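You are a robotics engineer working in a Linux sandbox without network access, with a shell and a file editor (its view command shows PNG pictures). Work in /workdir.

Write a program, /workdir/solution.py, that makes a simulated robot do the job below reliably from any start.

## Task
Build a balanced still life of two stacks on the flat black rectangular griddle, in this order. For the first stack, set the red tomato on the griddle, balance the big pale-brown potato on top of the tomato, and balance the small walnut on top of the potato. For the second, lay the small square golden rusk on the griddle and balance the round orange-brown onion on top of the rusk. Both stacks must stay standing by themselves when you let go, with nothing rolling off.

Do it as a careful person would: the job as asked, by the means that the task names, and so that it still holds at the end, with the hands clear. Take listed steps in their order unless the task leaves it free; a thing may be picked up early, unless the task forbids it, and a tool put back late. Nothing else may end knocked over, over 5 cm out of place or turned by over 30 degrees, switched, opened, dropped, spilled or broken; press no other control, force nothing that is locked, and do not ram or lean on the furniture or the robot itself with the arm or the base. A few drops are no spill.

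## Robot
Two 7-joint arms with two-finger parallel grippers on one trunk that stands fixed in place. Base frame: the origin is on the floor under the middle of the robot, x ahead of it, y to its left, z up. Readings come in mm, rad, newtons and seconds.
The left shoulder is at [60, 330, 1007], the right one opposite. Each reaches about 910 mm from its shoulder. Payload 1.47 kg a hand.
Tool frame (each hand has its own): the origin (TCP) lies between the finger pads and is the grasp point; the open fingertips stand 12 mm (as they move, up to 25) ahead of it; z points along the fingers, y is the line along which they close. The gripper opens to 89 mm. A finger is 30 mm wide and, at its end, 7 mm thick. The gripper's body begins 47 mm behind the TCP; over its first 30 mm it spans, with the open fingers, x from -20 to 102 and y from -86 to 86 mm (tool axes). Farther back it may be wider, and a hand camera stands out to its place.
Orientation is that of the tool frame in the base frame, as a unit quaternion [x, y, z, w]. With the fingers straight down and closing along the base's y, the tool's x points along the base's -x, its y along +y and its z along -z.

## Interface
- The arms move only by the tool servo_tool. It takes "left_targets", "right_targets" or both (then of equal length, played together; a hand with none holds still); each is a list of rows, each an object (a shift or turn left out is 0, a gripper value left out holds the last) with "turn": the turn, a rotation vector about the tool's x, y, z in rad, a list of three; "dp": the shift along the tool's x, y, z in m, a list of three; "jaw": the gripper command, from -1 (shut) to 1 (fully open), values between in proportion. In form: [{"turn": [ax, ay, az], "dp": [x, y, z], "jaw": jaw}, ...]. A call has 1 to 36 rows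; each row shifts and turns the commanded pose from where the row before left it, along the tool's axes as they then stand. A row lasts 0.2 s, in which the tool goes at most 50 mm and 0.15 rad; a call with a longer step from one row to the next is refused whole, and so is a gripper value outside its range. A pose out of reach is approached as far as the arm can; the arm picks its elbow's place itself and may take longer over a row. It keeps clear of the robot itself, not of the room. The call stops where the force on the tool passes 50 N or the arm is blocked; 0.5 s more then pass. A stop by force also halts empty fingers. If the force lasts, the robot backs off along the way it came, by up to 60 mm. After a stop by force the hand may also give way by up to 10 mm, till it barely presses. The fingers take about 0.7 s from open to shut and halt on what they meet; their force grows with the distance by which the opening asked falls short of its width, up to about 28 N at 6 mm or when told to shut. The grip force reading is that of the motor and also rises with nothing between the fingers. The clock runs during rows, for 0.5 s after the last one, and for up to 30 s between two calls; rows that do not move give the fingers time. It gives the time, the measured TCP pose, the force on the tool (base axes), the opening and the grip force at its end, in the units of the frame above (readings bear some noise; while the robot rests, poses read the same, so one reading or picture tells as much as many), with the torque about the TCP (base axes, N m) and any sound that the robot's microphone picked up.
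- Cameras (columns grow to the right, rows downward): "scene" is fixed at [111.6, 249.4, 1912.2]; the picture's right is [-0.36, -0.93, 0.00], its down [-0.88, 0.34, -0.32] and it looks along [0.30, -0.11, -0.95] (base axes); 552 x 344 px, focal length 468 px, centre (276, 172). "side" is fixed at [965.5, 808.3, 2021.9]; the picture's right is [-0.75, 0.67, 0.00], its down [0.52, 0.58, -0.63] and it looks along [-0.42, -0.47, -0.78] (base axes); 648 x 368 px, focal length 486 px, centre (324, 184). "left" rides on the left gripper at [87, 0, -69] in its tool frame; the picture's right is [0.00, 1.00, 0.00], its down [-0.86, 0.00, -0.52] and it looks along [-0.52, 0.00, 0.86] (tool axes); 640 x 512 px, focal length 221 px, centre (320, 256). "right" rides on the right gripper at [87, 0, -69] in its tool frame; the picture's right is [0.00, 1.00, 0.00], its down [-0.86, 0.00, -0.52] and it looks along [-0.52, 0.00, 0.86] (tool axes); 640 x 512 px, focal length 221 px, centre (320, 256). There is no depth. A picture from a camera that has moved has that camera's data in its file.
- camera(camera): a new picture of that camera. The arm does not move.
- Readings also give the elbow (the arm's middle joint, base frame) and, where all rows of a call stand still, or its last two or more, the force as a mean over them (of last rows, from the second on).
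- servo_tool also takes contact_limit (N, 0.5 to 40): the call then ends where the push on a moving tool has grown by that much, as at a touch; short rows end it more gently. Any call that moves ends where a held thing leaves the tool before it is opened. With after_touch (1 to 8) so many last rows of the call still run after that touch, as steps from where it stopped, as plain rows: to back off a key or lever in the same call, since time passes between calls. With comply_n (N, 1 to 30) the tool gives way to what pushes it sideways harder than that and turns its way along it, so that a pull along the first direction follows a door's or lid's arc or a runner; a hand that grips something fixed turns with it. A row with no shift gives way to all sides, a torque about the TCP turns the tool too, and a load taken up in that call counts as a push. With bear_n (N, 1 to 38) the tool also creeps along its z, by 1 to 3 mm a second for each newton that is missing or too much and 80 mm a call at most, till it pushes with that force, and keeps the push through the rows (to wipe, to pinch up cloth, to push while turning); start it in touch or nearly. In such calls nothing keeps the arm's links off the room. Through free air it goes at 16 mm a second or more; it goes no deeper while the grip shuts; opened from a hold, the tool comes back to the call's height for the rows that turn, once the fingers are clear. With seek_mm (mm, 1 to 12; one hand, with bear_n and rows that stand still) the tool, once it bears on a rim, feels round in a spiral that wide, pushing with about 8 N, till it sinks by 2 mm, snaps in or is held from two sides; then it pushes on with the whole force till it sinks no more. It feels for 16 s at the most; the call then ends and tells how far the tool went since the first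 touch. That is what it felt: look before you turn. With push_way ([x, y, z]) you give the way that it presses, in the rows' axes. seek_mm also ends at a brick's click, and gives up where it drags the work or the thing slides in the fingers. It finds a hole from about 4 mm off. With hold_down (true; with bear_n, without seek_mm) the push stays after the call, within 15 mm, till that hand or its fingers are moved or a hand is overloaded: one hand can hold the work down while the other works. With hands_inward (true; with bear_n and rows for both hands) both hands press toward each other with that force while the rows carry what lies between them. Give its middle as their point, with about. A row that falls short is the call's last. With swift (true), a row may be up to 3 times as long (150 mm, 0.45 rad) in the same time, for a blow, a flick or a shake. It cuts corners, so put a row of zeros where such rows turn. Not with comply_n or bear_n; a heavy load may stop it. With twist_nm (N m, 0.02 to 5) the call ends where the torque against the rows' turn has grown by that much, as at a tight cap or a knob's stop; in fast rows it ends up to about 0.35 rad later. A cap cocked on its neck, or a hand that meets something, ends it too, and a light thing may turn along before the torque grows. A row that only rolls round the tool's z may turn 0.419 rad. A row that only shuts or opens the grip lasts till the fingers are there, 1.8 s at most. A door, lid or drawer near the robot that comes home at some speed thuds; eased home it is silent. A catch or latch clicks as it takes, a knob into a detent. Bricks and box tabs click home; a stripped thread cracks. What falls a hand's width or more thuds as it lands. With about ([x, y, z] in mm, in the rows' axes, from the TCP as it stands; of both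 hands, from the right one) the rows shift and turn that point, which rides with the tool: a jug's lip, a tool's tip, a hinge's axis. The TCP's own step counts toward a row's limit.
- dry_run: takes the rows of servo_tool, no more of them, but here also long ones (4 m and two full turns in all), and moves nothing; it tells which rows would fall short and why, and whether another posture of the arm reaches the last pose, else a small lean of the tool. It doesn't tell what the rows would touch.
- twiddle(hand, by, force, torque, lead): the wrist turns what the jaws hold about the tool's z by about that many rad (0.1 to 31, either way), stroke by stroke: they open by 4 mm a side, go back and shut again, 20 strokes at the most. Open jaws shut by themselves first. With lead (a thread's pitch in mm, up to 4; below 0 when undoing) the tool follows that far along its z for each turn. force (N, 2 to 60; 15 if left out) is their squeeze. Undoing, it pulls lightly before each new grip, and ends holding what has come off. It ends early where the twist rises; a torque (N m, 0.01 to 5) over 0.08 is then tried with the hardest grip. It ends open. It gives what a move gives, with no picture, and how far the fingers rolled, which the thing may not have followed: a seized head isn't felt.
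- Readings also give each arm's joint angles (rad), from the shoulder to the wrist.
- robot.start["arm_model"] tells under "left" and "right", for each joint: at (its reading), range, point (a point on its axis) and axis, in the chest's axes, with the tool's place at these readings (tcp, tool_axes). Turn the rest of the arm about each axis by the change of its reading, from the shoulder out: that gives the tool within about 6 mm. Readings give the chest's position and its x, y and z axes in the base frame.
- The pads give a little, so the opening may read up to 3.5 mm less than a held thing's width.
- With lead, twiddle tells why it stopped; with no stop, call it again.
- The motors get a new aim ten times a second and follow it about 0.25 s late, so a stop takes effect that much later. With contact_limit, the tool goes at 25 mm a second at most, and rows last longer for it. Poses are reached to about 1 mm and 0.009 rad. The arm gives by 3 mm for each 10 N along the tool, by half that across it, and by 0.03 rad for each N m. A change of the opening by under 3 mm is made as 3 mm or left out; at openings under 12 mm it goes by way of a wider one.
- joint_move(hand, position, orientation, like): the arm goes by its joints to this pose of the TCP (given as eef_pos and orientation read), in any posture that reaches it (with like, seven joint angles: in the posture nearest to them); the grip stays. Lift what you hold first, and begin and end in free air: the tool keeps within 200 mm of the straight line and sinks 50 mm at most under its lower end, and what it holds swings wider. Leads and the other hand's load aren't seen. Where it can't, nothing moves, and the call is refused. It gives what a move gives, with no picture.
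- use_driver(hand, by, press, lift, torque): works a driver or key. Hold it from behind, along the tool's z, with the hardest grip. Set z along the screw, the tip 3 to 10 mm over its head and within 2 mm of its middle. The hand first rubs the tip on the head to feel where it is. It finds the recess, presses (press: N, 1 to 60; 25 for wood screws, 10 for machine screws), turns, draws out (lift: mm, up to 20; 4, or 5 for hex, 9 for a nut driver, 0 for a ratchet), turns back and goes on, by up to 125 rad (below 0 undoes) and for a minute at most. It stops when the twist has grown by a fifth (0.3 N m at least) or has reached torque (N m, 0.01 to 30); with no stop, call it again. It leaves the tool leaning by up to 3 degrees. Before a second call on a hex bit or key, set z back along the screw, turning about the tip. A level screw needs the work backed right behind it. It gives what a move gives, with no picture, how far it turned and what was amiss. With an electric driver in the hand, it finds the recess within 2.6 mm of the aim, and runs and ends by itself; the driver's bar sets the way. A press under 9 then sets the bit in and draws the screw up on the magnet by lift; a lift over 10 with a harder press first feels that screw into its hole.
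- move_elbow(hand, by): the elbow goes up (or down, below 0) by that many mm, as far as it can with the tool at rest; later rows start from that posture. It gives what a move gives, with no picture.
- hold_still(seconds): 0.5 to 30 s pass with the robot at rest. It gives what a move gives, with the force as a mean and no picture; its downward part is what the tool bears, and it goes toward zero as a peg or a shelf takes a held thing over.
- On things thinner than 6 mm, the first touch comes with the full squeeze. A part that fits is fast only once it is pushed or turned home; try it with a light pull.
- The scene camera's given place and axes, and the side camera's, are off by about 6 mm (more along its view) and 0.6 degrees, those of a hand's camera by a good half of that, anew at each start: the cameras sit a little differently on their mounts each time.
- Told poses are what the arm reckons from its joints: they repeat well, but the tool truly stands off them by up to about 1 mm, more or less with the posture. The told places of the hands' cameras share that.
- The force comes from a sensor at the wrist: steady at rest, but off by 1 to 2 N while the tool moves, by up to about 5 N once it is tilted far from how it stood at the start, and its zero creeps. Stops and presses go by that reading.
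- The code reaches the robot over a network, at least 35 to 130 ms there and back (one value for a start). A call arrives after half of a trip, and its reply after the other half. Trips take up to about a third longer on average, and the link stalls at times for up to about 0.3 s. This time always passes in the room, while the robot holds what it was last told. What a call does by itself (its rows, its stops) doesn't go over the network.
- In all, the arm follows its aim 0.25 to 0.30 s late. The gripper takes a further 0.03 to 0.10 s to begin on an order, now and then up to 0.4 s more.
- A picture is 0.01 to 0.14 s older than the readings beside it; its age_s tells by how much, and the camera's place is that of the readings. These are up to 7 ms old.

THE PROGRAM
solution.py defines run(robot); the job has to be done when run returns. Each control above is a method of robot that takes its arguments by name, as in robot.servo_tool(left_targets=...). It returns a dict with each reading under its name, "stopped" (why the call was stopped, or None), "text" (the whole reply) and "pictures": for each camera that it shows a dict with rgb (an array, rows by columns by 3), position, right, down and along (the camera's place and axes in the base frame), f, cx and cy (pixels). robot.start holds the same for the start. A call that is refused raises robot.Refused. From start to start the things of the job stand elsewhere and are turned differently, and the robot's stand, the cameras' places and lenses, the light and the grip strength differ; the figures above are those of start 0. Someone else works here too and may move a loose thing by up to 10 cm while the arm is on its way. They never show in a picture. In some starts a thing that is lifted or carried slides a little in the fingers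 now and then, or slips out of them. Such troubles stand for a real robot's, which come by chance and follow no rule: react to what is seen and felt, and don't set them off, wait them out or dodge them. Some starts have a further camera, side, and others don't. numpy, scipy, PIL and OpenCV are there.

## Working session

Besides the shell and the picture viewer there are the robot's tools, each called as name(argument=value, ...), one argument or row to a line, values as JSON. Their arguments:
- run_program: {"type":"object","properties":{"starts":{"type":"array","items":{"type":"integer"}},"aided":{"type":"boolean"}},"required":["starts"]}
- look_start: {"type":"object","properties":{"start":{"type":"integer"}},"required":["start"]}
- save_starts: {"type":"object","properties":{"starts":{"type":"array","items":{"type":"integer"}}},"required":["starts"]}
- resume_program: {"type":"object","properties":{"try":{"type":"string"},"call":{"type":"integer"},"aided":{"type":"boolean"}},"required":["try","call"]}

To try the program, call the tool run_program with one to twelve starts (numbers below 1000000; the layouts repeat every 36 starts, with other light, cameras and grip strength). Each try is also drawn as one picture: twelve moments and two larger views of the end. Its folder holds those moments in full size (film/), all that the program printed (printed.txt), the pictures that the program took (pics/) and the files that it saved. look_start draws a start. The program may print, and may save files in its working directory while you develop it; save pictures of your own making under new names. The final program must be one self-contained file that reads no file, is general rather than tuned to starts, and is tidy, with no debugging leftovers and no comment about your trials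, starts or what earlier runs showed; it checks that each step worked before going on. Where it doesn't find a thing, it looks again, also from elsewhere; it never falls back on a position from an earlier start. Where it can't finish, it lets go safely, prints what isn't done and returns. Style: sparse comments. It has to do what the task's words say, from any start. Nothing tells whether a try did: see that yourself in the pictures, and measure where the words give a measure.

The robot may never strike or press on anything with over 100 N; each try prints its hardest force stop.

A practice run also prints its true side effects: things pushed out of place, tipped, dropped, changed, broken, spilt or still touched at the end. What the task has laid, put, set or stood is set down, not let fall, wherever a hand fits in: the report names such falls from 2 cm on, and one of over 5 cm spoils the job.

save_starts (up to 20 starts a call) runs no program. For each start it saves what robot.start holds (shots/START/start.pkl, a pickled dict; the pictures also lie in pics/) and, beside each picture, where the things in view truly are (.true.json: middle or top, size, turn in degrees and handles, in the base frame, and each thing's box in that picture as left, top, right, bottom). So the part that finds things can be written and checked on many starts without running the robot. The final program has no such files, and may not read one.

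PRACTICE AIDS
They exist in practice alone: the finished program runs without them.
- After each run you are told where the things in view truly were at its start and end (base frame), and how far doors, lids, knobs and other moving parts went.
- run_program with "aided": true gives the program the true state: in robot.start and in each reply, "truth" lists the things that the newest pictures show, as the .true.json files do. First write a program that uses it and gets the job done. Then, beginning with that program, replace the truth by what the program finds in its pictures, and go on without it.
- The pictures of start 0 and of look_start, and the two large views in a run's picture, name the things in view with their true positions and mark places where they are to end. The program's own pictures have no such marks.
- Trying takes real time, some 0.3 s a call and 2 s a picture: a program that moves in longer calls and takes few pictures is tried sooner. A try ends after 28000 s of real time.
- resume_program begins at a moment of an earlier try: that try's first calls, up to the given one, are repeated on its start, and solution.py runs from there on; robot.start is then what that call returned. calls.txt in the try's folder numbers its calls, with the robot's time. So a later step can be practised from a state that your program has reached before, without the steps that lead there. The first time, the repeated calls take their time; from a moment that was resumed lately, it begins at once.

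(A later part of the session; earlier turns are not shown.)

View /workdir/runs/042_start694/film.png

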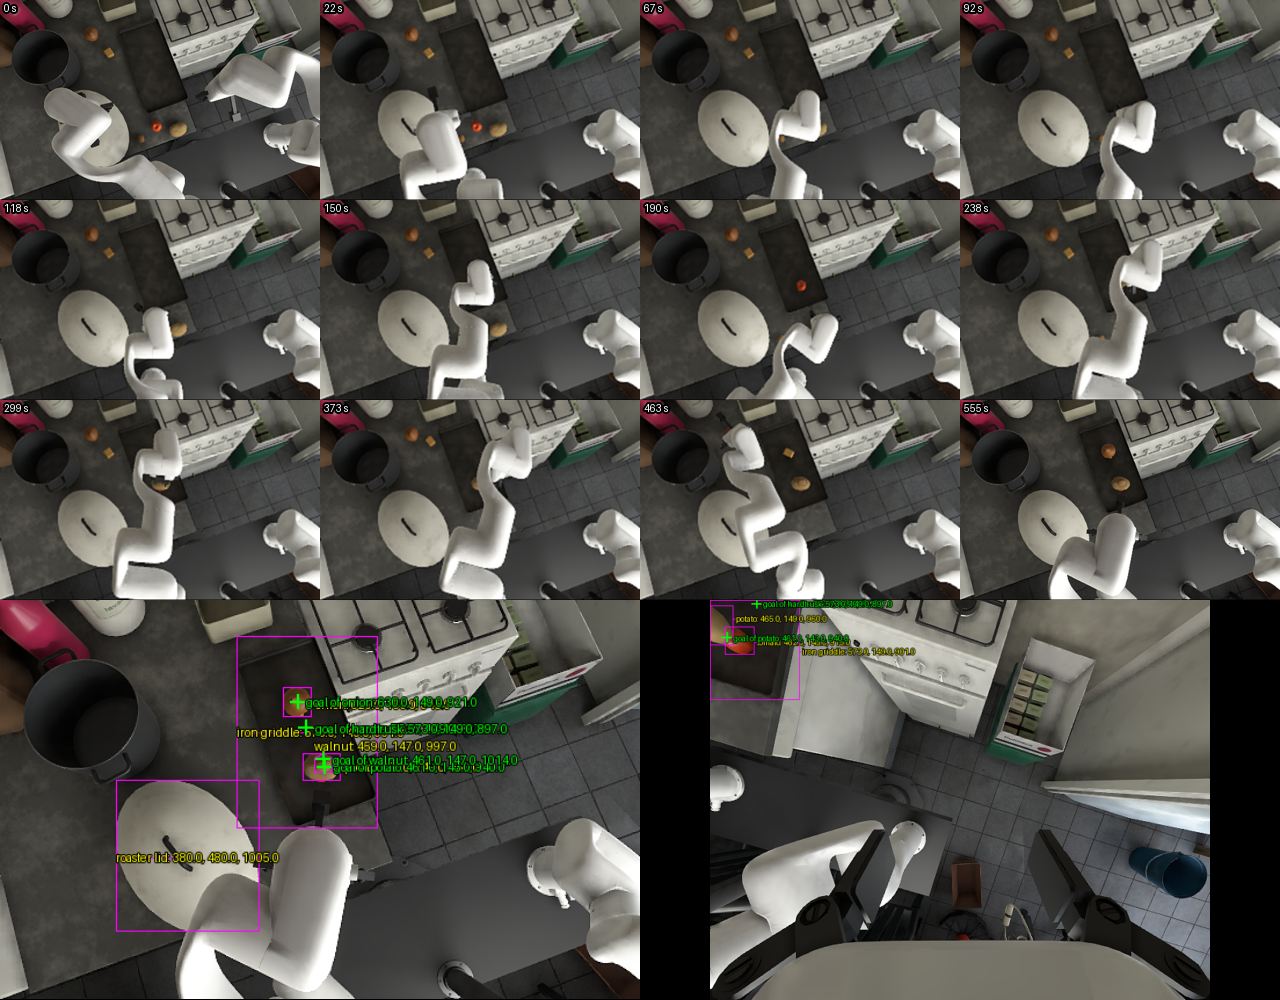

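run_program(
  starts=[804,844,881,918,955,993,1031,1068],
)

```text
start 804: the simulator could not run this start; take another

start 844: the program ran to its end; ended at 483 s after 302 calls; force stops 0; side effects: none; picture: runs/043_start844/film.png
truly, at the start (base frame, mm): tomato middle [298.0, 316.0, 911.0], turned 81.0 degrees; iron griddle middle [550.0, 280.0, 901.0], turned 0.0 degrees; potato middle [279.0, 191.0, 914.0], turned 0.0 degrees; walnut middle [269.0, 380.0, 905.0], turned 0.0 degrees; hard rusk middle [690.0, 415.0, 902.0], turned -8.0 degrees; onion middle [836.0, 444.0, 920.0], turned 165.0 degrees; roaster lid middle [380.0, 550.0, 1005.0], turned -160.0 degrees; oven knob middle [629.0, -310.0, 745.0], turned to -0.0 degrees (shut 0.0, open 210.0); oval roaster middle [380.0, 550.0, 923.0], turned -160.0 degrees; front right ring knob middle [629.0, -235.0, 745.0], turned to -0.0 degrees (shut 0.0, open 180.0); back right ring knob middle [629.0, -160.0, 745.0], turned to -0.0 degrees (shut 0.0, open 180.0); back left ring knob middle [629.0, -85.0, 745.0], turned to -0.0 degrees (shut 0.0, open 180.0)
truly, at the end (base frame, mm): tomato middle [441.0, 280.0, 915.0], turned 76.0 degrees; iron griddle middle [550.0, 280.0, 901.0], turned 0.0 degrees; potato middle [438.0, 277.0, 960.0], turned 90.0 degrees; walnut middle [442.0, 280.0, 997.0], turned -72.0 degrees; hard rusk middle [610.0, 280.0, 906.0], turned 60.0 degrees; onion middle [609.0, 279.0, 948.0], turned 168.0 degrees; roaster lid middle [380.0, 550.0, 1005.0], turned -160.0 degrees; oval roaster middle [380.0, 550.0, 923.0], turned -160.0 degrees
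truly, parts that move: oven knob turns from 0 (shut) to 210 (open) degrees: -0 at the start, -0 to -0 on the way, -0 at the end; front right ring knob turns from 0 (shut) to 180 (open) degrees: -0 at the start, -0 to -0 on the way, -0 at the end; back right ring knob turns from 0 (shut) to 180 (open) degrees: -0 at the start, -0 to -0 on the way, -0 at the end; back left ring knob turns from 0 (shut) to 180 (open) degrees: -0 at the start, -0 to -0 on the way, -0 at the end; cooker igniter button slides from 0 (shut) to 5 (open) mm: -0 at the start, -0 to -0 on the way, -0 at the end; front left ring knob turns from 0 (shut) to 180 (open) degrees: -0 at the start, -0 to -0 on the way, -0 at the end
Both stacks stand.

start 881: the program ran to its end; ended at 475 s after 304 calls; force stops 0; side effects: none; picture: runs/043_start881/film.png
truly, at the start (base frame, mm): tomato middle [263.0, 226.0, 911.0], turned -150.0 degrees; iron griddle middle [550.0, 230.0, 901.0], turned 0.0 degrees; potato middle [279.0, 141.0, 914.0], turned 0.0 degrees; walnut middle [269.0, 330.0, 905.0], turned 0.0 degrees; hard rusk middle [675.0, 387.0, 902.0], turned -94.0 degrees; onion middle [832.0, 367.0, 920.0], turned 50.0 degrees; roaster lid middle [380.0, 500.0, 1005.0], turned -160.0 degrees; oval roaster middle [380.0, 500.0, 923.0], turned -160.0 degrees; stock pot middle [705.0, 590.0, 975.0], turned 10.0 degrees
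truly, at the end (base frame, mm): tomato middle [440.0, 227.0, 915.0], turned -121.0 degrees; iron griddle middle [550.0, 230.0, 901.0], turned 0.0 degrees; potato middle [441.0, 231.0, 961.0], turned -105.0 degrees; walnut middle [432.0, 229.0, 997.0], turned -84.0 degrees; hard rusk middle [608.0, 229.0, 906.0], turned -29.0 degrees; onion middle [608.0, 228.0, 948.0], turned 45.0 degrees; roaster lid middle [380.0, 500.0, 1005.0], turned -160.0 degrees; oval roaster middle [380.0, 500.0, 923.0], turned -160.0 degrees
truly, parts that move: cooker igniter button slides from 0 (shut) to 5 (open) mm: -0 at the start, -0 to -0 on the way, -0 at the end; front left ring knob turns from 0 (shut) to 180 (open) degrees: -0 at the start, -0 to -0 on the way, -0 at the end; back left ring knob turns from 0 (shut) to 180 (open) degrees: -0 at the start, -0 to -0 on the way, -0 at the end; back right ring knob turns from 0 (shut) to 180 (open) degrees: -0 at the start, -0 to -0 on the way, -0 at the end
Both stacks stand.

start 918: the program ran to its end; ended at 504 s after 305 calls; force stops 0; side effects: none; picture: runs/043_start918/film.png
truly, at the start (base frame, mm): tomato middle [290.0, 249.0, 911.0], turned -125.0 degrees; iron griddle middle [552.0, 186.0, 901.0], turned -2.0 degrees; potato middle [263.0, 117.0, 914.0], turned -102.0 degrees; walnut middle [269.0, 338.0, 905.0], turned 0.0 degrees; hard rusk middle [735.0, 381.0, 902.0], turned -140.0 degrees; onion middle [821.0, 380.0, 920.0], turned 9.0 degrees; roaster lid middle [380.0, 508.0, 1005.0], turned -160.0 degrees; oval roaster middle [380.0, 508.0, 923.0], turned -160.0 degrees; oven knob middle [629.0, -360.0, 745.0], turned to -0.0 degrees (shut 0.0, open 210.0); front right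 ring knob middle [629.0, -285.0, 745.0], turned to -0.0 degrees (shut 0.0, open 180.0); back right ring knob middle [629.0, -210.0, 745.0], turned to -0.0 degrees (shut 0.0, open 180.0); back left ring knob middle [629.0, -135.0, 745.0], turned to -0.0 degrees (shut 0.0, open 180.0)
truly, at the end (base frame, mm): tomato middle [443.0, 187.0, 915.0], turned -121.0 degrees; iron griddle middle [552.0, 186.0, 901.0], turned -2.0 degrees; potato middle [445.0, 189.0, 960.0], turned -89.0 degrees; walnut middle [442.0, 185.0, 997.0], turned -104.0 degrees; hard rusk middle [613.0, 183.0, 906.0], turned -165.0 degrees; onion middle [612.0, 183.0, 948.0], turned 0.0 degrees; roaster lid middle [380.0, 508.0, 1005.0], turned -160.0 degrees; oval roaster middle [380.0, 508.0, 923.0], turned -160.0 degrees
truly, parts that move: oven knob turns from 0 (shut) to 210 (open) degrees: -0 at the start, -0 to -0 on the way, -0 at the end; front right ring knob turns from 0 (shut) to 180 (open) degrees: -0 at the start, -0 to -0 on the way, -0 at the end; back right ring knob turns from 0 (shut) to 180 (open) degrees: -0 at the start, -0 to -0 on the way, -0 at the end; back left ring knob turns from 0 (shut) to 180 (open) degrees: -0 at the start, -0 to -0 on the way, -0 at the end; cooker igniter button slides from 0 (shut) to 5 (open) mm: -0 at the start, -0 to -0 on the way, -0 at the end; front left ring knob turns from 0 (shut) to 180 (open) degrees: -0 at the start, -0 to -0 on the way, -0 at the end
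Both stacks stand.

start 955: the program ran to its end; ended at 497 s after 318 calls; force stops 0; side effects: none; picture: runs/043_start955/film.png
truly, at the start (base frame, mm): tomato middle [255.0, 265.0, 911.0], turned 136.0 degrees; iron griddle middle [550.0, 232.0, 901.0], turned 0.0 degrees; potato middle [269.0, 172.0, 914.0], turned -172.0 degrees; walnut middle [269.0, 332.0, 905.0], turned 0.0 degrees; hard rusk middle [711.0, 394.0, 902.0], turned -102.0 degrees; onion middle [801.0, 381.0, 920.0], turned 97.0 degrees; roaster lid middle [380.0, 502.0, 1005.0], turned -160.0 degrees; oval roaster middle [380.0, 502.0, 923.0], turned -160.0 degrees; stock pot middle [705.0, 592.0, 975.0], turned 10.0 degrees
truly, at the end (base frame, mm): tomato middle [440.0, 229.0, 915.0], turned -122.0 degrees; iron griddle middle [550.0, 232.0, 901.0], turned 0.0 degrees; potato middle [443.0, 233.0, 960.0], turned -104.0 degrees; walnut middle [438.0, 231.0, 997.0], turned -88.0 degrees; hard rusk middle [619.0, 228.0, 906.0], turned -31.0 degrees; onion middle [620.0, 230.0, 948.0], turned 91.0 degrees; roaster lid middle [380.0, 502.0, 1005.0], turned -160.0 degrees; oval roaster middle [380.0, 502.0, 923.0], turned -160.0 degrees
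truly, parts that move: cooker igniter button slides from 0 (shut) to 5 (open) mm: -0 at the start, -0 to -0 on the way, -0 at the end; front left ring knob turns from 0 (shut) to 180 (open) degrees: -0 at the start, -0 to -0 on the way, -0 at the end; back left ring knob turns from 0 (shut) to 180 (open) degrees: -0 at the start, -0 to -0 on the way, -0 at the end
Both stacks stand.

start 993: the program ran to its end; ended at 468 s after 293 calls; force stops 0; side effects: none; picture: runs/043_start993/film.png
truly, at the start (base frame, mm): tomato middle [445.0, 90.0, 911.0], turned 106.0 degrees; iron griddle middle [550.0, 236.0, 901.0], turned 0.0 degrees; potato middle [275.0, 117.0, 914.0], turned -98.0 degrees; walnut middle [269.0, 336.0, 905.0], turned 0.0 degrees; hard rusk middle [678.0, 415.0, 902.0], turned -128.0 degrees; onion middle [782.0, 385.0, 920.0], turned 78.0 degrees; roaster lid middle [380.0, 506.0, 1005.0], turned -160.0 degrees; oval roaster middle [380.0, 506.0, 923.0], turned -160.0 degrees; stock pot middle [705.0, 596.0, 975.0], turned 10.0 degrees
truly, at the end (base frame, mm): tomato middle [440.0, 234.0, 915.0], turned -119.0 degrees; iron griddle middle [550.0, 236.0, 901.0], turned 0.0 degrees; potato middle [442.0, 238.0, 960.0], turned -90.0 degrees; walnut middle [440.0, 233.0, 997.0], turned 71.0 degrees; hard rusk middle [609.0, 235.0, 906.0], turned -30.0 degrees; onion middle [609.0, 234.0, 948.0], turned 61.0 degrees; roaster lid middle [380.0, 506.0, 1005.0], turned -160.0 degrees
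truly, parts that move: cooker igniter button slides from 0 (shut) to 5 (open) mm: -0 at the start, -0 to -0 on the way, -0 at the end; front left ring knob turns from 0 (shut) to 180 (open) degrees: -0 at the start, -0 to -0 on the way, -0 at the end; back left ring knob turns from 0 (shut) to 180 (open) degrees: -0 at the start, -0 to -0 on the way, -0 at the end; back right ring knob turns from 0 (shut) to 180 (open) degrees: -0 at the start, -0 to -0 on the way, -0 at the end; front right ring knob turns from 0 (shut) to 180 (open) degrees: -0 at the start, -0 to -0 on the way, -0 at the end
Both stacks stand.

start 1031: the program ran to its end; ended at 510 s after 318 calls; force stops 0; side effects: none; picture: runs/043_start1031/film.png
truly, at the start (base frame, mm): tomato middle [245.0, 244.0, 911.0], turned 23.0 degrees; iron griddle middle [550.0, 230.0, 901.0], turned 0.0 degrees; potato middle [270.0, 106.0, 914.0], turned 122.0 degrees; walnut middle [269.0, 330.0, 905.0], turned 0.0 degrees; hard rusk middle [678.0, 378.0, 902.0], turned 86.0 degrees; onion middle [796.0, 387.0, 920.0], turned 100.0 degrees; roaster lid middle [380.0, 500.0, 1005.0], turned -160.0 degrees; oval roaster middle [380.0, 500.0, 923.0], turned -160.0 degrees
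truly, at the end (base frame, mm): tomato middle [440.0, 231.0, 915.0], turned 65.0 degrees; iron griddle middle [550.0, 230.0, 901.0], turned 0.0 degrees; potato middle [438.0, 226.0, 960.0], turned 90.0 degrees; walnut middle [442.0, 230.0, 997.0], turned -72.0 degrees; hard rusk middle [609.0, 230.0, 906.0], turned 150.0 degrees; onion middle [610.0, 229.0, 948.0], turned 90.0 degrees; roaster lid middle [380.0, 500.0, 1005.0], turned -160.0 degrees
truly, parts that move: cooker igniter button slides from 0 (shut) to 5 (open) mm: -0 at the start, -0 to -0 on the way, -0 at the end; front left ring knob turns from 0 (shut) to 180 (open) degrees: -0 at the start, -0 to -0 on the way, -0 at the end; back left ring knob turns from 0 (shut) to 180 (open) degrees: -0 at the start, -0 to -0 on the way, -0 at the end
Both stacks stand.

start 1068: the program ran to its end; ended at 479 s after 296 calls; force stops 0; side effects: none; picture: runs/043_start1068/film.png
truly, at the start (base frame, mm): tomato middle [248.0, 210.0, 911.0], turned 5.0 degrees; iron griddle middle [550.0, 190.0, 901.0], turned 0.0 degrees; potato middle [272.0, 112.0, 914.0], turned 138.0 degrees; walnut middle [269.0, 290.0, 905.0], turned 0.0 degrees; hard rusk middle [635.0, 358.0, 902.0], turned -104.0 degrees; onion middle [801.0, 337.0, 920.0], turned 108.0 degrees; roaster lid middle [382.0, 468.0, 1005.0], turned -161.0 degrees; oven knob middle [629.0, -360.0, 745.0], turned to -0.0 degrees (shut 0.0, open 210.0); front right ring knob middle [629.0, -285.0, 745.0], turned to -0.0 degrees (shut 0.0, open 180.0); oval roaster middle [381.0, 462.0, 923.0], turned -160.0 degrees; back right ring knob middle [629.0, -210.0, 745.0], turned to -0.0 degrees (shut 0.0, open 180.0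); back left ring knob middle [629.0, -135.0, 745.0], turned to -0.0 degrees (shut 0.0, open 180.0); front left ring knob middle [629.0, -60.0, 745.0], turned to -0.0 degrees (shut 0.0, open 180.0)
truly, at the end (base frame, mm): tomato middle [439.0, 190.0, 915.0], turned 46.0 degrees; iron griddle middle [550.0, 190.0, 901.0], turned 0.0 degrees; potato middle [436.0, 187.0, 960.0], turned 75.0 degrees; walnut middle [439.0, 190.0, 997.0], turned 31.0 degrees; hard rusk middle [608.0, 189.0, 906.0], turned -30.0 degrees; onion middle [609.0, 188.0, 948.0], turned 106.0 degrees; roaster lid middle [382.0, 468.0, 1005.0], turned -161.0 degrees; oval roaster middle [381.0, 462.0, 923.0], turned -160.0 degrees
truly, parts that move: oven knob turns from 0 (shut) to 210 (open) degrees: -0 at the start, -0 to -0 on the way, -0 at the end; front right ring knob turns from 0 (shut) to 180 (open) degrees: -0 at the start, -0 to -0 on the way, -0 at the end; back right ring knob turns from 0 (shut) to 180 (open) degrees: -0 at the start, -0 to -0 on the way, -0 at the end; back left ring knob turns from 0 (shut) to 180 (open) degrees: -0 at the start, -0 to -0 on the way, -0 at the end; front left ring knob turns from 0 (shut) to 180 (open) degrees: -0 at the start, -0 to -0 on the way, -0 at the end; cooker igniter button slides from 0 (shut) to 5 (open) mm: -0 at the start, -0 to -0 on the way, -0 at the end
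Both stacks stand.
```

```bash
cd /workdir/runs; ls 043_start844; head -c 1200 043_start844/calls.txt; echo; for d in 042_* 043_*; do [ -f $d/calls.txt ] && echo "$d: $(grep -i -c 'stop\|left the\|refus\|thud' $d/calls.txt) $(grep -i 'stop\|left the\|refus\|thud' $d/calls.txt | cut -c1-200 | head -3)"; done
```

```text
calls.txt
film
film.png
pics
printed.txt
solution.py
1 5.2 s joint_move
2 12.9 s servo_tool
3 18.9 s servo_tool
4 24.6 s joint_move
5 24.6 s camera
6 24.7 s camera
7 24.8 s camera
8 27.2 s joint_move
9 28.4 s servo_tool
10 28.4 s camera
11 29.8 s servo_tool
12 29.8 s camera
13 31.4 s servo_tool
14 31.5 s camera
15 32.9 s servo_tool
16 32.9 s camera
17 34.3 s servo_tool
18 34.4 s camera
19 35.8 s servo_tool
20 35.8 s camera
21 37.2 s servo_tool
22 37.2 s camera
23 38.6 s servo_tool
24 38.7 s camera
25 40.1 s servo_tool
26 40.1 s camera
27 41.5 s servo_tool
28 41.6 s camera
29 43.1 s servo_tool
30 43.1 s camera
31 44.5 s servo_tool
32 44.6 s camera
33 46.0 s servo_tool
34 46.0 s camera
35 47.4 s servo_tool
36 47.5 s camera
37 48.9 s servo_tool
38 48.9 s camera
39 63.5 s servo_tool
40 65.7 s servo_tool
41 65.7 s camera
42 68.8 s servo_tool
43 71.8 s servo_tool
44 71.8 s camera
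45 74.9 s servo_tool
46 77.9 s servo_tool
47 80.9 s servo_tool
48 83.8 s servo_tool
49 84.9 s move_elbow
50 85.0 s camera
51 86.1 s servo_tool
52 88.5 s servo_tool
53 90.8 s servo_tool
54 91.8 s servo_tool
55 91.9 s camera
56 94.3 s servo_tool
57 96.7 s servo_tool
58 96.8 s camera
59 99.1 s servo_tool
60 99.2 s camera
61 101.7 s servo_tool
62 104.1 s servo_tool
63
042_start504: 0 
042_start542: 0 
042_start580: 0 
042_start617: 0 
042_start655: 0 
042_start694: 0 
042_start770: 0 
043_start1031: 0 
043_start1068: 0 
043_start844: 0 
043_start881: 0 
043_start918: 0 
043_start955: 0 
043_start993: 0 
```

run_program(
  starts=[1092,1141,1178,1215,1252,1290,1327,1364],
)

```text
start 1092: the simulator could not run this start; take another

start 1141: the simulator could not run this start; take another

start 1178: the program ran to its end; ended at 480 s after 312 calls; force stops 0; side effects: none; picture: runs/044_start1178/film.png
truly, at the start (base frame, mm): tomato middle [351.0, 299.0, 911.0], turned 24.0 degrees; iron griddle middle [649.0, 243.0, 901.0], turned -180.0 degrees; potato middle [358.0, 194.0, 914.0], turned 63.0 degrees; walnut middle [319.0, 383.0, 905.0], turned 0.0 degrees; hard rusk middle [719.0, 407.0, 902.0], turned -132.0 degrees; onion middle [816.0, 414.0, 920.0], turned 82.0 degrees; roaster lid middle [430.0, 553.0, 1005.0], turned -160.0 degrees; oval roaster middle [430.0, 553.0, 923.0], turned -160.0 degrees
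truly, at the end (base frame, mm): tomato middle [537.0, 243.0, 915.0], turned 63.0 degrees; iron griddle middle [649.0, 243.0, 901.0], turned -180.0 degrees; potato middle [535.0, 240.0, 960.0], turned 91.0 degrees; walnut middle [536.0, 243.0, 997.0], turned 44.0 degrees; hard rusk middle [707.0, 239.0, 906.0], turned -165.0 degrees; onion middle [705.0, 239.0, 948.0], turned 59.0 degrees; roaster lid middle [430.0, 553.0, 1005.0], turned -160.0 degrees; oval roaster middle [430.0, 553.0, 923.0], turned -160.0 degrees
truly, parts that move: cooker igniter button slides from 0 (shut) to 5 (open) mm: -0 at the start, -0 to -0 on the way, -0 at the end; front left ring knob turns from 0 (shut) to 180 (open) degrees: -0 at the start, -0 to -0 on the way, -0 at the end; back left ring knob turns from 0 (shut) to 180 (open) degrees: -0 at the start, -0 to -0 on the way, -0 at the end; back right ring knob turns from 0 (shut) to 180 (open) degrees: -0 at the start, -0 to -0 on the way, -0 at the end; front right ring knob turns from 0 (shut) to 180 (open) degrees: -0 at the start, -0 to -0 on the way, -0 at the end
Both stacks stand.

start 1215: the program ran to its end; ended at 478 s after 296 calls; force stops 0; side effects: none; picture: runs/044_start1215/film.png
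truly, at the start (base frame, mm): tomato middle [353.0, 244.0, 911.0], turned 172.0 degrees; iron griddle middle [600.0, 237.0, 901.0], turned 0.0 degrees; potato middle [315.0, 103.0, 914.0], turned 139.0 degrees; walnut middle [319.0, 337.0, 905.0], turned 0.0 degrees; hard rusk middle [716.0, 409.0, 902.0], turned -130.0 degrees; onion middle [871.0, 385.0, 920.0], turned 167.0 degrees; roaster lid middle [430.0, 507.0, 1005.0], turned -160.0 degrees; oval roaster middle [430.0, 507.0, 923.0], turned -160.0 degrees; stock pot middle [755.0, 597.0, 975.0], turned 10.0 degrees
truly, at the end (base frame, mm): tomato middle [490.0, 237.0, 915.0], turned -117.0 degrees; iron griddle middle [600.0, 237.0, 901.0], turned 0.0 degrees; potato middle [492.0, 239.0, 960.0], turned -104.0 degrees; walnut middle [487.0, 237.0, 997.0], turned 75.0 degrees; hard rusk middle [659.0, 237.0, 906.0], turned -75.0 degrees; onion middle [659.0, 236.0, 948.0], turned 167.0 degrees; roaster lid middle [430.0, 507.0, 1005.0], turned -160.0 degrees; oval roaster middle [430.0, 507.0, 923.0], turned -160.0 degrees
truly, parts that move: cooker igniter button slides from 0 (shut) to 5 (open) mm: -0 at the start, -0 to -0 on the way, -0 at the end; front left ring knob turns from 0 (shut) to 180 (open) degrees: -0 at the start, -0 to -0 on the way, -0 at the end; back left ring knob turns from 0 (shut) to 180 (open) degrees: -0 at the start, -0 to -0 on the way, -0 at the end; back right ring knob turns from 0 (shut) to 180 (open) degrees: -0 at the start, -0 to -0 on the way, -0 at the end
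Both stacks stand.

start 1252: the program ran to its end; ended at 487 s after 305 calls; force stops 0; side effects: none; picture: runs/044_start1252/film.png
truly, at the start (base frame, mm): tomato middle [240.0, 266.0, 911.0], turned 0.0 degrees; iron griddle middle [550.0, 233.0, 901.0], turned 0.0 degrees; potato middle [279.0, 175.0, 914.0], turned -2.0 degrees; walnut middle [269.0, 333.0, 905.0], turned 0.0 degrees; hard rusk middle [801.0, 290.0, 902.0], turned 79.0 degrees; onion middle [829.0, 375.0, 920.0], turned 34.0 degrees; roaster lid middle [380.0, 503.0, 1005.0], turned -160.0 degrees; oval roaster middle [380.0, 503.0, 923.0], turned -160.0 degrees
truly, at the end (base frame, mm): tomato middle [439.0, 230.0, 915.0], turned -122.0 degrees; iron griddle middle [550.0, 233.0, 901.0], turned 0.0 degrees; potato middle [441.0, 235.0, 960.0], turned -104.0 degrees; walnut middle [437.0, 231.0, 997.0], turned -61.0 degrees; hard rusk middle [607.0, 231.0, 906.0], turned 28.0 degrees; onion middle [606.0, 231.0, 948.0], turned 31.0 degrees; roaster lid middle [380.0, 503.0, 1005.0], turned -160.0 degrees; oval roaster middle [380.0, 503.0, 923.0], turned -160.0 degrees
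truly, parts that move: cooker igniter button slides from 0 (shut) to 5 (open) mm: -0 at the start, -0 to -0 on the way, -0 at the end; front left ring knob turns from 0 (shut) to 180 (open) degrees: -0 at the start, -0 to -0 on the way, -0 at the end; back left ring knob turns from 0 (shut) to 180 (open) degrees: -0 at the start, -0 to -0 on the way, -0 at the end; back right ring knob turns from 0 (shut) to 180 (open) degrees: -0 at the start, -0 to -0 on the way, -0 at the end
Both stacks stand.

start 1290: the simulator could not run this start; take another

start 1327: the program ran to its end; ended at 508 s after 306 calls; force stops 0; side effects: none; picture: runs/044_start1327/film.png
truly, at the start (base frame, mm): tomato middle [268.0, 229.0, 911.0], turned 0.0 degrees; iron griddle middle [550.0, 210.0, 901.0], turned 0.0 degrees; potato middle [262.0, 132.0, 914.0], turned -109.0 degrees; walnut middle [269.0, 310.0, 905.0], turned 0.0 degrees; hard rusk middle [667.0, 384.0, 902.0], turned 152.0 degrees; onion middle [792.0, 347.0, 920.0], turned 1.0 degrees; roaster lid middle [380.0, 480.0, 1005.0], turned -160.0 degrees; oval roaster middle [380.0, 480.0, 923.0], turned -160.0 degrees
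truly, at the end (base frame, mm): tomato middle [439.0, 210.0, 915.0], turned 59.0 degrees; iron griddle middle [550.0, 210.0, 901.0], turned 0.0 degrees; potato middle [439.0, 206.0, 961.0], turned 75.0 degrees; walnut middle [444.0, 208.0, 997.0], turned 30.0 degrees; hard rusk middle [618.0, 208.0, 906.0], turned -120.0 degrees; onion middle [617.0, 208.0, 948.0], turned 1.0 degrees; roaster lid middle [380.0, 480.0, 1005.0], turned -160.0 degrees; oval roaster middle [380.0, 480.0, 923.0], turned -160.0 degrees
truly, parts that move: cooker igniter button slides from 0 (shut) to 5 (open) mm: -0 at the start, -0 to -0 on the way, -0 at the end; front left ring knob turns from 0 (shut) to 180 (open) degrees: -0 at the start, -0 to -0 on the way, -0 at the end; back left ring knob turns from 0 (shut) to 180 (open) degrees: -0 at the start, -0 to -0 on the way, -0 at the end; back right ring knob turns from 0 (shut) to 180 (open) degrees: -0 at the start, -0 to -0 on the way, -0 at the end
Both stacks stand.

start 1364: the simulator could not run this start; take another
```

run_program(
  starts=[48,61,66,68,70,1453,1489,1509],
)

```text
start 48: the simulator could not run this start; take another

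start 61: the simulator could not run this start; take another

start 66: the program ran to its end; ended at 475 s after 295 calls; force stops 0; side effects: none; picture: runs/045_start66/film.png
truly, at the start (base frame, mm): tomato middle [285.0, 189.0, 911.0], turned 2.0 degrees; iron griddle middle [550.0, 180.0, 901.0], turned 0.0 degrees; potato middle [279.0, 91.0, 914.0], turned 0.0 degrees; walnut middle [269.0, 280.0, 905.0], turned 0.0 degrees; hard rusk middle [721.0, 330.0, 902.0], turned -166.0 degrees; onion middle [807.0, 313.0, 920.0], turned -12.0 degrees; roaster lid middle [383.0, 459.0, 1005.0], turned -161.0 degrees; oval roaster middle [383.0, 458.0, 923.0], turned -161.0 degrees; oven knob middle [629.0, -360.0, 745.0], turned to -0.0 degrees (shut 0.0, open 210.0); front right ring knob middle [629.0, -285.0, 745.0], turned to -0.0 degrees (shut 0.0, open 180.0); back right ring knob middle [629.0, -210.0, 745.0], turned to -0.0 degrees (shut 0.0, open 180.0); back left ring knob middle [629.0, -135.0, 745.0], turned to -0.0 degrees (shut 0.0, open 180.0)
truly, at the end (base frame, mm): tomato middle [442.0, 180.0, 915.0], turned 43.0 degrees; iron griddle middle [550.0, 180.0, 901.0], turned 0.0 degrees; potato middle [440.0, 178.0, 961.0], turned 61.0 degrees; walnut middle [444.0, 180.0, 997.0], turned 30.0 degrees; hard rusk middle [619.0, 179.0, 906.0], turned -180.0 degrees; onion middle [617.0, 179.0, 948.0], turned -14.0 degrees; roaster lid middle [383.0, 459.0, 1005.0], turned -161.0 degrees; oval roaster middle [383.0, 458.0, 923.0], turned -161.0 degrees
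truly, parts that move: oven knob turns from 0 (shut) to 210 (open) degrees: -0 at the start, -0 to -0 on the way, -0 at the end; front right ring knob turns from 0 (shut) to 180 (open) degrees: -0 at the start, -0 to -0 on the way, -0 at the end; back right ring knob turns from 0 (shut) to 180 (open) degrees: -0 at the start, -0 to -0 on the way, -0 at the end; back left ring knob turns from 0 (shut) to 180 (open) degrees: -0 at the start, -0 to -0 on the way, -0 at the end; cooker igniter button slides from 0 (shut) to 5 (open) mm: -0 at the start, -0 to -0 on the way, -0 at the end; front left ring knob turns from 0 (shut) to 180 (open) degrees: -0 at the start, -0 to -0 on the way, -0 at the end
Both stacks stand.

start 68: the program ran to its end; ended at 468 s after 295 calls; force stops 0; side effects: none; picture: runs/045_start68/film.png
truly, at the start (base frame, mm): tomato middle [292.0, 176.0, 911.0], turned -170.0 degrees; iron griddle middle [550.0, 188.0, 901.0], turned 0.0 degrees; potato middle [279.0, 99.0, 914.0], turned 0.0 degrees; walnut middle [269.0, 288.0, 905.0], turned 0.0 degrees; hard rusk middle [701.0, 331.0, 902.0], turned 94.0 degrees; onion middle [785.0, 351.0, 920.0], turned -50.0 degrees; roaster lid middle [383.0, 466.0, 1005.0], turned -160.0 degrees; oval roaster middle [381.0, 462.0, 923.0], turned -161.0 degrees; oven knob middle [629.0, -360.0, 745.0], turned to -0.0 degrees (shut 0.0, open 210.0); front right ring knob middle [629.0, -285.0, 745.0], turned to -0.0 degrees (shut 0.0, open 180.0); back right ring knob middle [629.0, -210.0, 745.0], turned to -0.0 degrees (shut 0.0, open 180.0); back left ring knob middle [629.0, -135.0, 745.0], turned to -0.0 degrees (shut 0.0, open 180.0)
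truly, at the end (base frame, mm): tomato middle [440.0, 187.0, 915.0], turned 64.0 degrees; iron griddle middle [550.0, 188.0, 901.0], turned 0.0 degrees; potato middle [437.0, 183.0, 960.0], turned 75.0 degrees; walnut middle [441.0, 185.0, 997.0], turned 29.0 degrees; hard rusk middle [609.0, 187.0, 906.0], turned 150.0 degrees; onion middle [608.0, 188.0, 948.0], turned -87.0 degrees; roaster lid middle [383.0, 466.0, 1005.0], turned -160.0 degrees; oval roaster middle [381.0, 462.0, 923.0], turned -161.0 degrees
truly, parts that move: oven knob turns from 0 (shut) to 210 (open) degrees: -0 at the start, -0 to -0 on the way, -0 at the end; front right ring knob turns from 0 (shut) to 180 (open) degrees: -0 at the start, -0 to -0 on the way, -0 at the end; back right ring knob turns from 0 (shut) to 180 (open) degrees: -0 at the start, -0 to -0 on the way, -0 at the end; back left ring knob turns from 0 (shut) to 180 (open) degrees: -0 at the start, -0 to -0 on the way, -0 at the end; cooker igniter button slides from 0 (shut) to 5 (open) mm: -0 at the start, -0 to -0 on the way, -0 at the end; front left ring knob turns from 0 (shut) to 180 (open) degrees: -0 at the start, -0 to -0 on the way, -0 at the end
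Both stacks stand.

start 70: the program ran to its end; ended at 894 s after 531 calls; force stops 0; side effects: none; picture: runs/045_start70/film.png
truly, at the start (base frame, mm): tomato middle [301.0, 284.0, 911.0], turned -82.0 degrees; iron griddle middle [600.0, 237.0, 901.0], turned 0.0 degrees; potato middle [328.0, 114.0, 914.0], turned -69.0 degrees; walnut middle [319.0, 337.0, 905.0], turned 0.0 degrees; hard rusk middle [681.0, 395.0, 902.0], turned -99.0 degrees; onion middle [801.0, 386.0, 920.0], turned 179.0 degrees; roaster lid middle [430.0, 507.0, 1005.0], turned -160.0 degrees; oval roaster middle [430.0, 507.0, 923.0], turned -160.0 degrees; oven knob middle [679.0, -360.0, 745.0], turned to -0.0 degrees (shut 0.0, open 210.0); front right ring knob middle [679.0, -285.0, 745.0], turned to -0.0 degrees (shut 0.0, open 180.0); back right ring knob middle [679.0, -210.0, 745.0], turned to -0.0 degrees (shut 0.0, open 180.0)
truly, at the end (base frame, mm): tomato middle [490.0, 238.0, 915.0], turned 57.0 degrees; iron griddle middle [600.0, 237.0, 901.0], turned 0.0 degrees; potato middle [488.0, 236.0, 960.0], turned 75.0 degrees; walnut middle [491.0, 237.0, 997.0], turned 49.0 degrees; hard rusk middle [659.0, 236.0, 906.0], turned -30.0 degrees; onion middle [659.0, 235.0, 948.0], turned 135.0 degrees; roaster lid middle [430.0, 507.0, 1005.0], turned -160.0 degrees; oval roaster middle [430.0, 507.0, 923.0], turned -160.0 degrees
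truly, parts that move: oven knob turns from 0 (shut) to 210 (open) degrees: -0 at the start, -0 to -0 on the way, -0 at the end; front right ring knob turns from 0 (shut) to 180 (open) degrees: -0 at the start, -0 to -0 on the way, -0 at the end; back right ring knob turns from 0 (shut) to 180 (open) degrees: -0 at the start, -0 to -0 on the way, -0 at the end; cooker igniter button slides from 0 (shut) to 5 (open) mm: -0 at the start, -0 to -0 on the way, -0 at the end; front left ring knob turns from 0 (shut) to 180 (open) degrees: -0 at the start, -0 to -0 on the way, -0 at the end; back left ring knob turns from 0 (shut) to 180 (open) degrees: -0 at the start, -0 to -0 on the way, -0 at the end
Setback: the potato is no longer where it was
Setback: the potato slipped out of the fingers
Setback: the potato slipped out of the fingers
Setback: the potato slipped out of the fingers
Both stacks stand.

start 1453: the program ran to its end; ended at 492 s after 302 calls; force stops 0; side effects: none; picture: runs/045_start1453/film.png
truly, at the start (base frame, mm): tomato middle [257.0, 255.0, 911.0], turned 180.0 degrees; iron griddle middle [550.0, 237.0, 901.0], turned 0.0 degrees; potato middle [278.0, 122.0, 914.0], turned 65.0 degrees; walnut middle [269.0, 337.0, 905.0], turned 0.0 degrees; hard rusk middle [681.0, 396.0, 902.0], turned -4.0 degrees; onion middle [817.0, 404.0, 920.0], turned 5.0 degrees; roaster lid middle [380.0, 507.0, 1005.0], turned -160.0 degrees; oval roaster middle [380.0, 507.0, 923.0], turned -160.0 degrees; stock pot middle [705.0, 597.0, 975.0], turned 10.0 degrees; cooker igniter button middle [633.0, 5.0, 745.0], slid to -0.0 (shut 0.0, open 5.0)
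truly, at the end (base frame, mm): tomato middle [440.0, 237.0, 915.0], turned 65.0 degrees; iron griddle middle [550.0, 237.0, 901.0], turned 0.0 degrees; potato middle [439.0, 233.0, 960.0], turned 91.0 degrees; walnut middle [442.0, 237.0, 997.0], turned -73.0 degrees; hard rusk middle [610.0, 236.0, 906.0], turned 60.0 degrees; onion middle [610.0, 236.0, 948.0], turned 0.0 degrees; roaster lid middle [380.0, 507.0, 1005.0], turned -160.0 degrees; oval roaster middle [380.0, 507.0, 923.0], turned -160.0 degrees
truly, parts that move: cooker igniter button slides from 0 (shut) to 5 (open) mm: -0 at the start, -0 to -0 on the way, -0 at the end; front left ring knob turns from 0 (shut) to 180 (open) degrees: -0 at the start, -0 to -0 on the way, -0 at the end; back left ring knob turns from 0 (shut) to 180 (open) degrees: -0 at the start, -0 to -0 on the way, -0 at the end
Both stacks stand.

start 1489: the program ran to its end; ended at 482 s after 303 calls; force stops 0; side effects: none; picture: runs/045_start1489/film.png
truly, at the start (base frame, mm): tomato middle [257.0, 255.0, 911.0], turned 180.0 degrees; iron griddle middle [550.0, 237.0, 901.0], turned 0.0 degrees; potato middle [278.0, 122.0, 914.0], turned 65.0 degrees; walnut middle [269.0, 337.0, 905.0], turned 0.0 degrees; hard rusk middle [681.0, 396.0, 902.0], turned -4.0 degrees; onion middle [817.0, 404.0, 920.0], turned 5.0 degrees; roaster lid middle [380.0, 507.0, 1005.0], turned -160.0 degrees; oval roaster middle [380.0, 507.0, 923.0], turned -160.0 degrees; stock pot middle [705.0, 597.0, 975.0], turned 10.0 degrees
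truly, at the end (base frame, mm): tomato middle [442.0, 235.0, 915.0], turned 62.0 degrees; iron griddle middle [550.0, 237.0, 901.0], turned 0.0 degrees; potato middle [440.0, 231.0, 960.0], turned 91.0 degrees; walnut middle [443.0, 235.0, 997.0], turned -58.0 degrees; hard rusk middle [618.0, 235.0, 906.0], turned 60.0 degrees; onion middle [619.0, 234.0, 948.0], turned 31.0 degrees; roaster lid middle [380.0, 507.0, 1005.0], turned -160.0 degrees; oval roaster middle [380.0, 507.0, 923.0], turned -160.0 degrees
truly, parts that move: cooker igniter button slides from 0 (shut) to 5 (open) mm: -0 at the start, -0 to -0 on the way, -0 at the end; front left ring knob turns from 0 (shut) to 180 (open) degrees: -0 at the start, -0 to -0 on the way, -0 at the end; back left ring knob turns from 0 (shut) to 180 (open) degrees: -0 at the start, -0 to -0 on the way, -0 at the end
Both stacks stand.

start 1509: the program ran to its end; ended at 502 s after 308 calls; force stops 0; side effects: none; picture: runs/045_start1509/film.png
truly, at the start (base frame, mm): tomato middle [268.0, 255.0, 911.0], turned 0.0 degrees; iron griddle middle [550.0, 236.0, 901.0], turned 0.0 degrees; potato middle [291.0, 165.0, 914.0], turned -102.0 degrees; walnut middle [269.0, 336.0, 905.0], turned 0.0 degrees; hard rusk middle [661.0, 378.0, 902.0], turned -108.0 degrees; onion middle [835.0, 379.0, 920.0], turned -18.0 degrees; roaster lid middle [380.0, 506.0, 1005.0], turned -160.0 degrees; oval roaster middle [380.0, 506.0, 923.0], turned -160.0 degrees; oven knob middle [629.0, -310.0, 745.0], turned to -0.0 degrees (shut 0.0, open 210.0); front right ring knob middle [629.0, -235.0, 745.0], turned to -0.0 degrees (shut 0.0, open 180.0); back right ring knob middle [629.0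, -160.0, 745.0], turned to -0.0 degrees (shut 0.0, open 180.0)
truly, at the end (base frame, mm): tomato middle [439.0, 237.0, 915.0], turned 60.0 degrees; iron griddle middle [550.0, 236.0, 901.0], turned 0.0 degrees; potato middle [437.0, 234.0, 960.0], turned 76.0 degrees; walnut middle [440.0, 237.0, 997.0], turned -58.0 degrees; hard rusk middle [607.0, 236.0, 906.0], turned -29.0 degrees; onion middle [606.0, 238.0, 948.0], turned -70.0 degrees; roaster lid middle [380.0, 506.0, 1005.0], turned -160.0 degrees; oval roaster middle [380.0, 506.0, 923.0], turned -160.0 degrees
truly, parts that move: oven knob turns from 0 (shut) to 210 (open) degrees: -0 at the start, -0 to -0 on the way, -0 at the end; front right ring knob turns from 0 (shut) to 180 (open) degrees: -0 at the start, -0 to -0 on the way, -0 at the end; back right ring knob turns from 0 (shut) to 180 (open) degrees: -0 at the start, -0 to -0 on the way, -0 at the end; cooker igniter button slides from 0 (shut) to 5 (open) mm: -0 at the start, -0 to -0 on the way, -0 at the end; front left ring knob turns from 0 (shut) to 180 (open) degrees: -0 at the start, -0 to -0 on the way, -0 at the end; back left ring knob turns from 0 (shut) to 180 (open) degrees: -0 at the start, -0 to -0 on the way, -0 at the end
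Both stacks stand.
```

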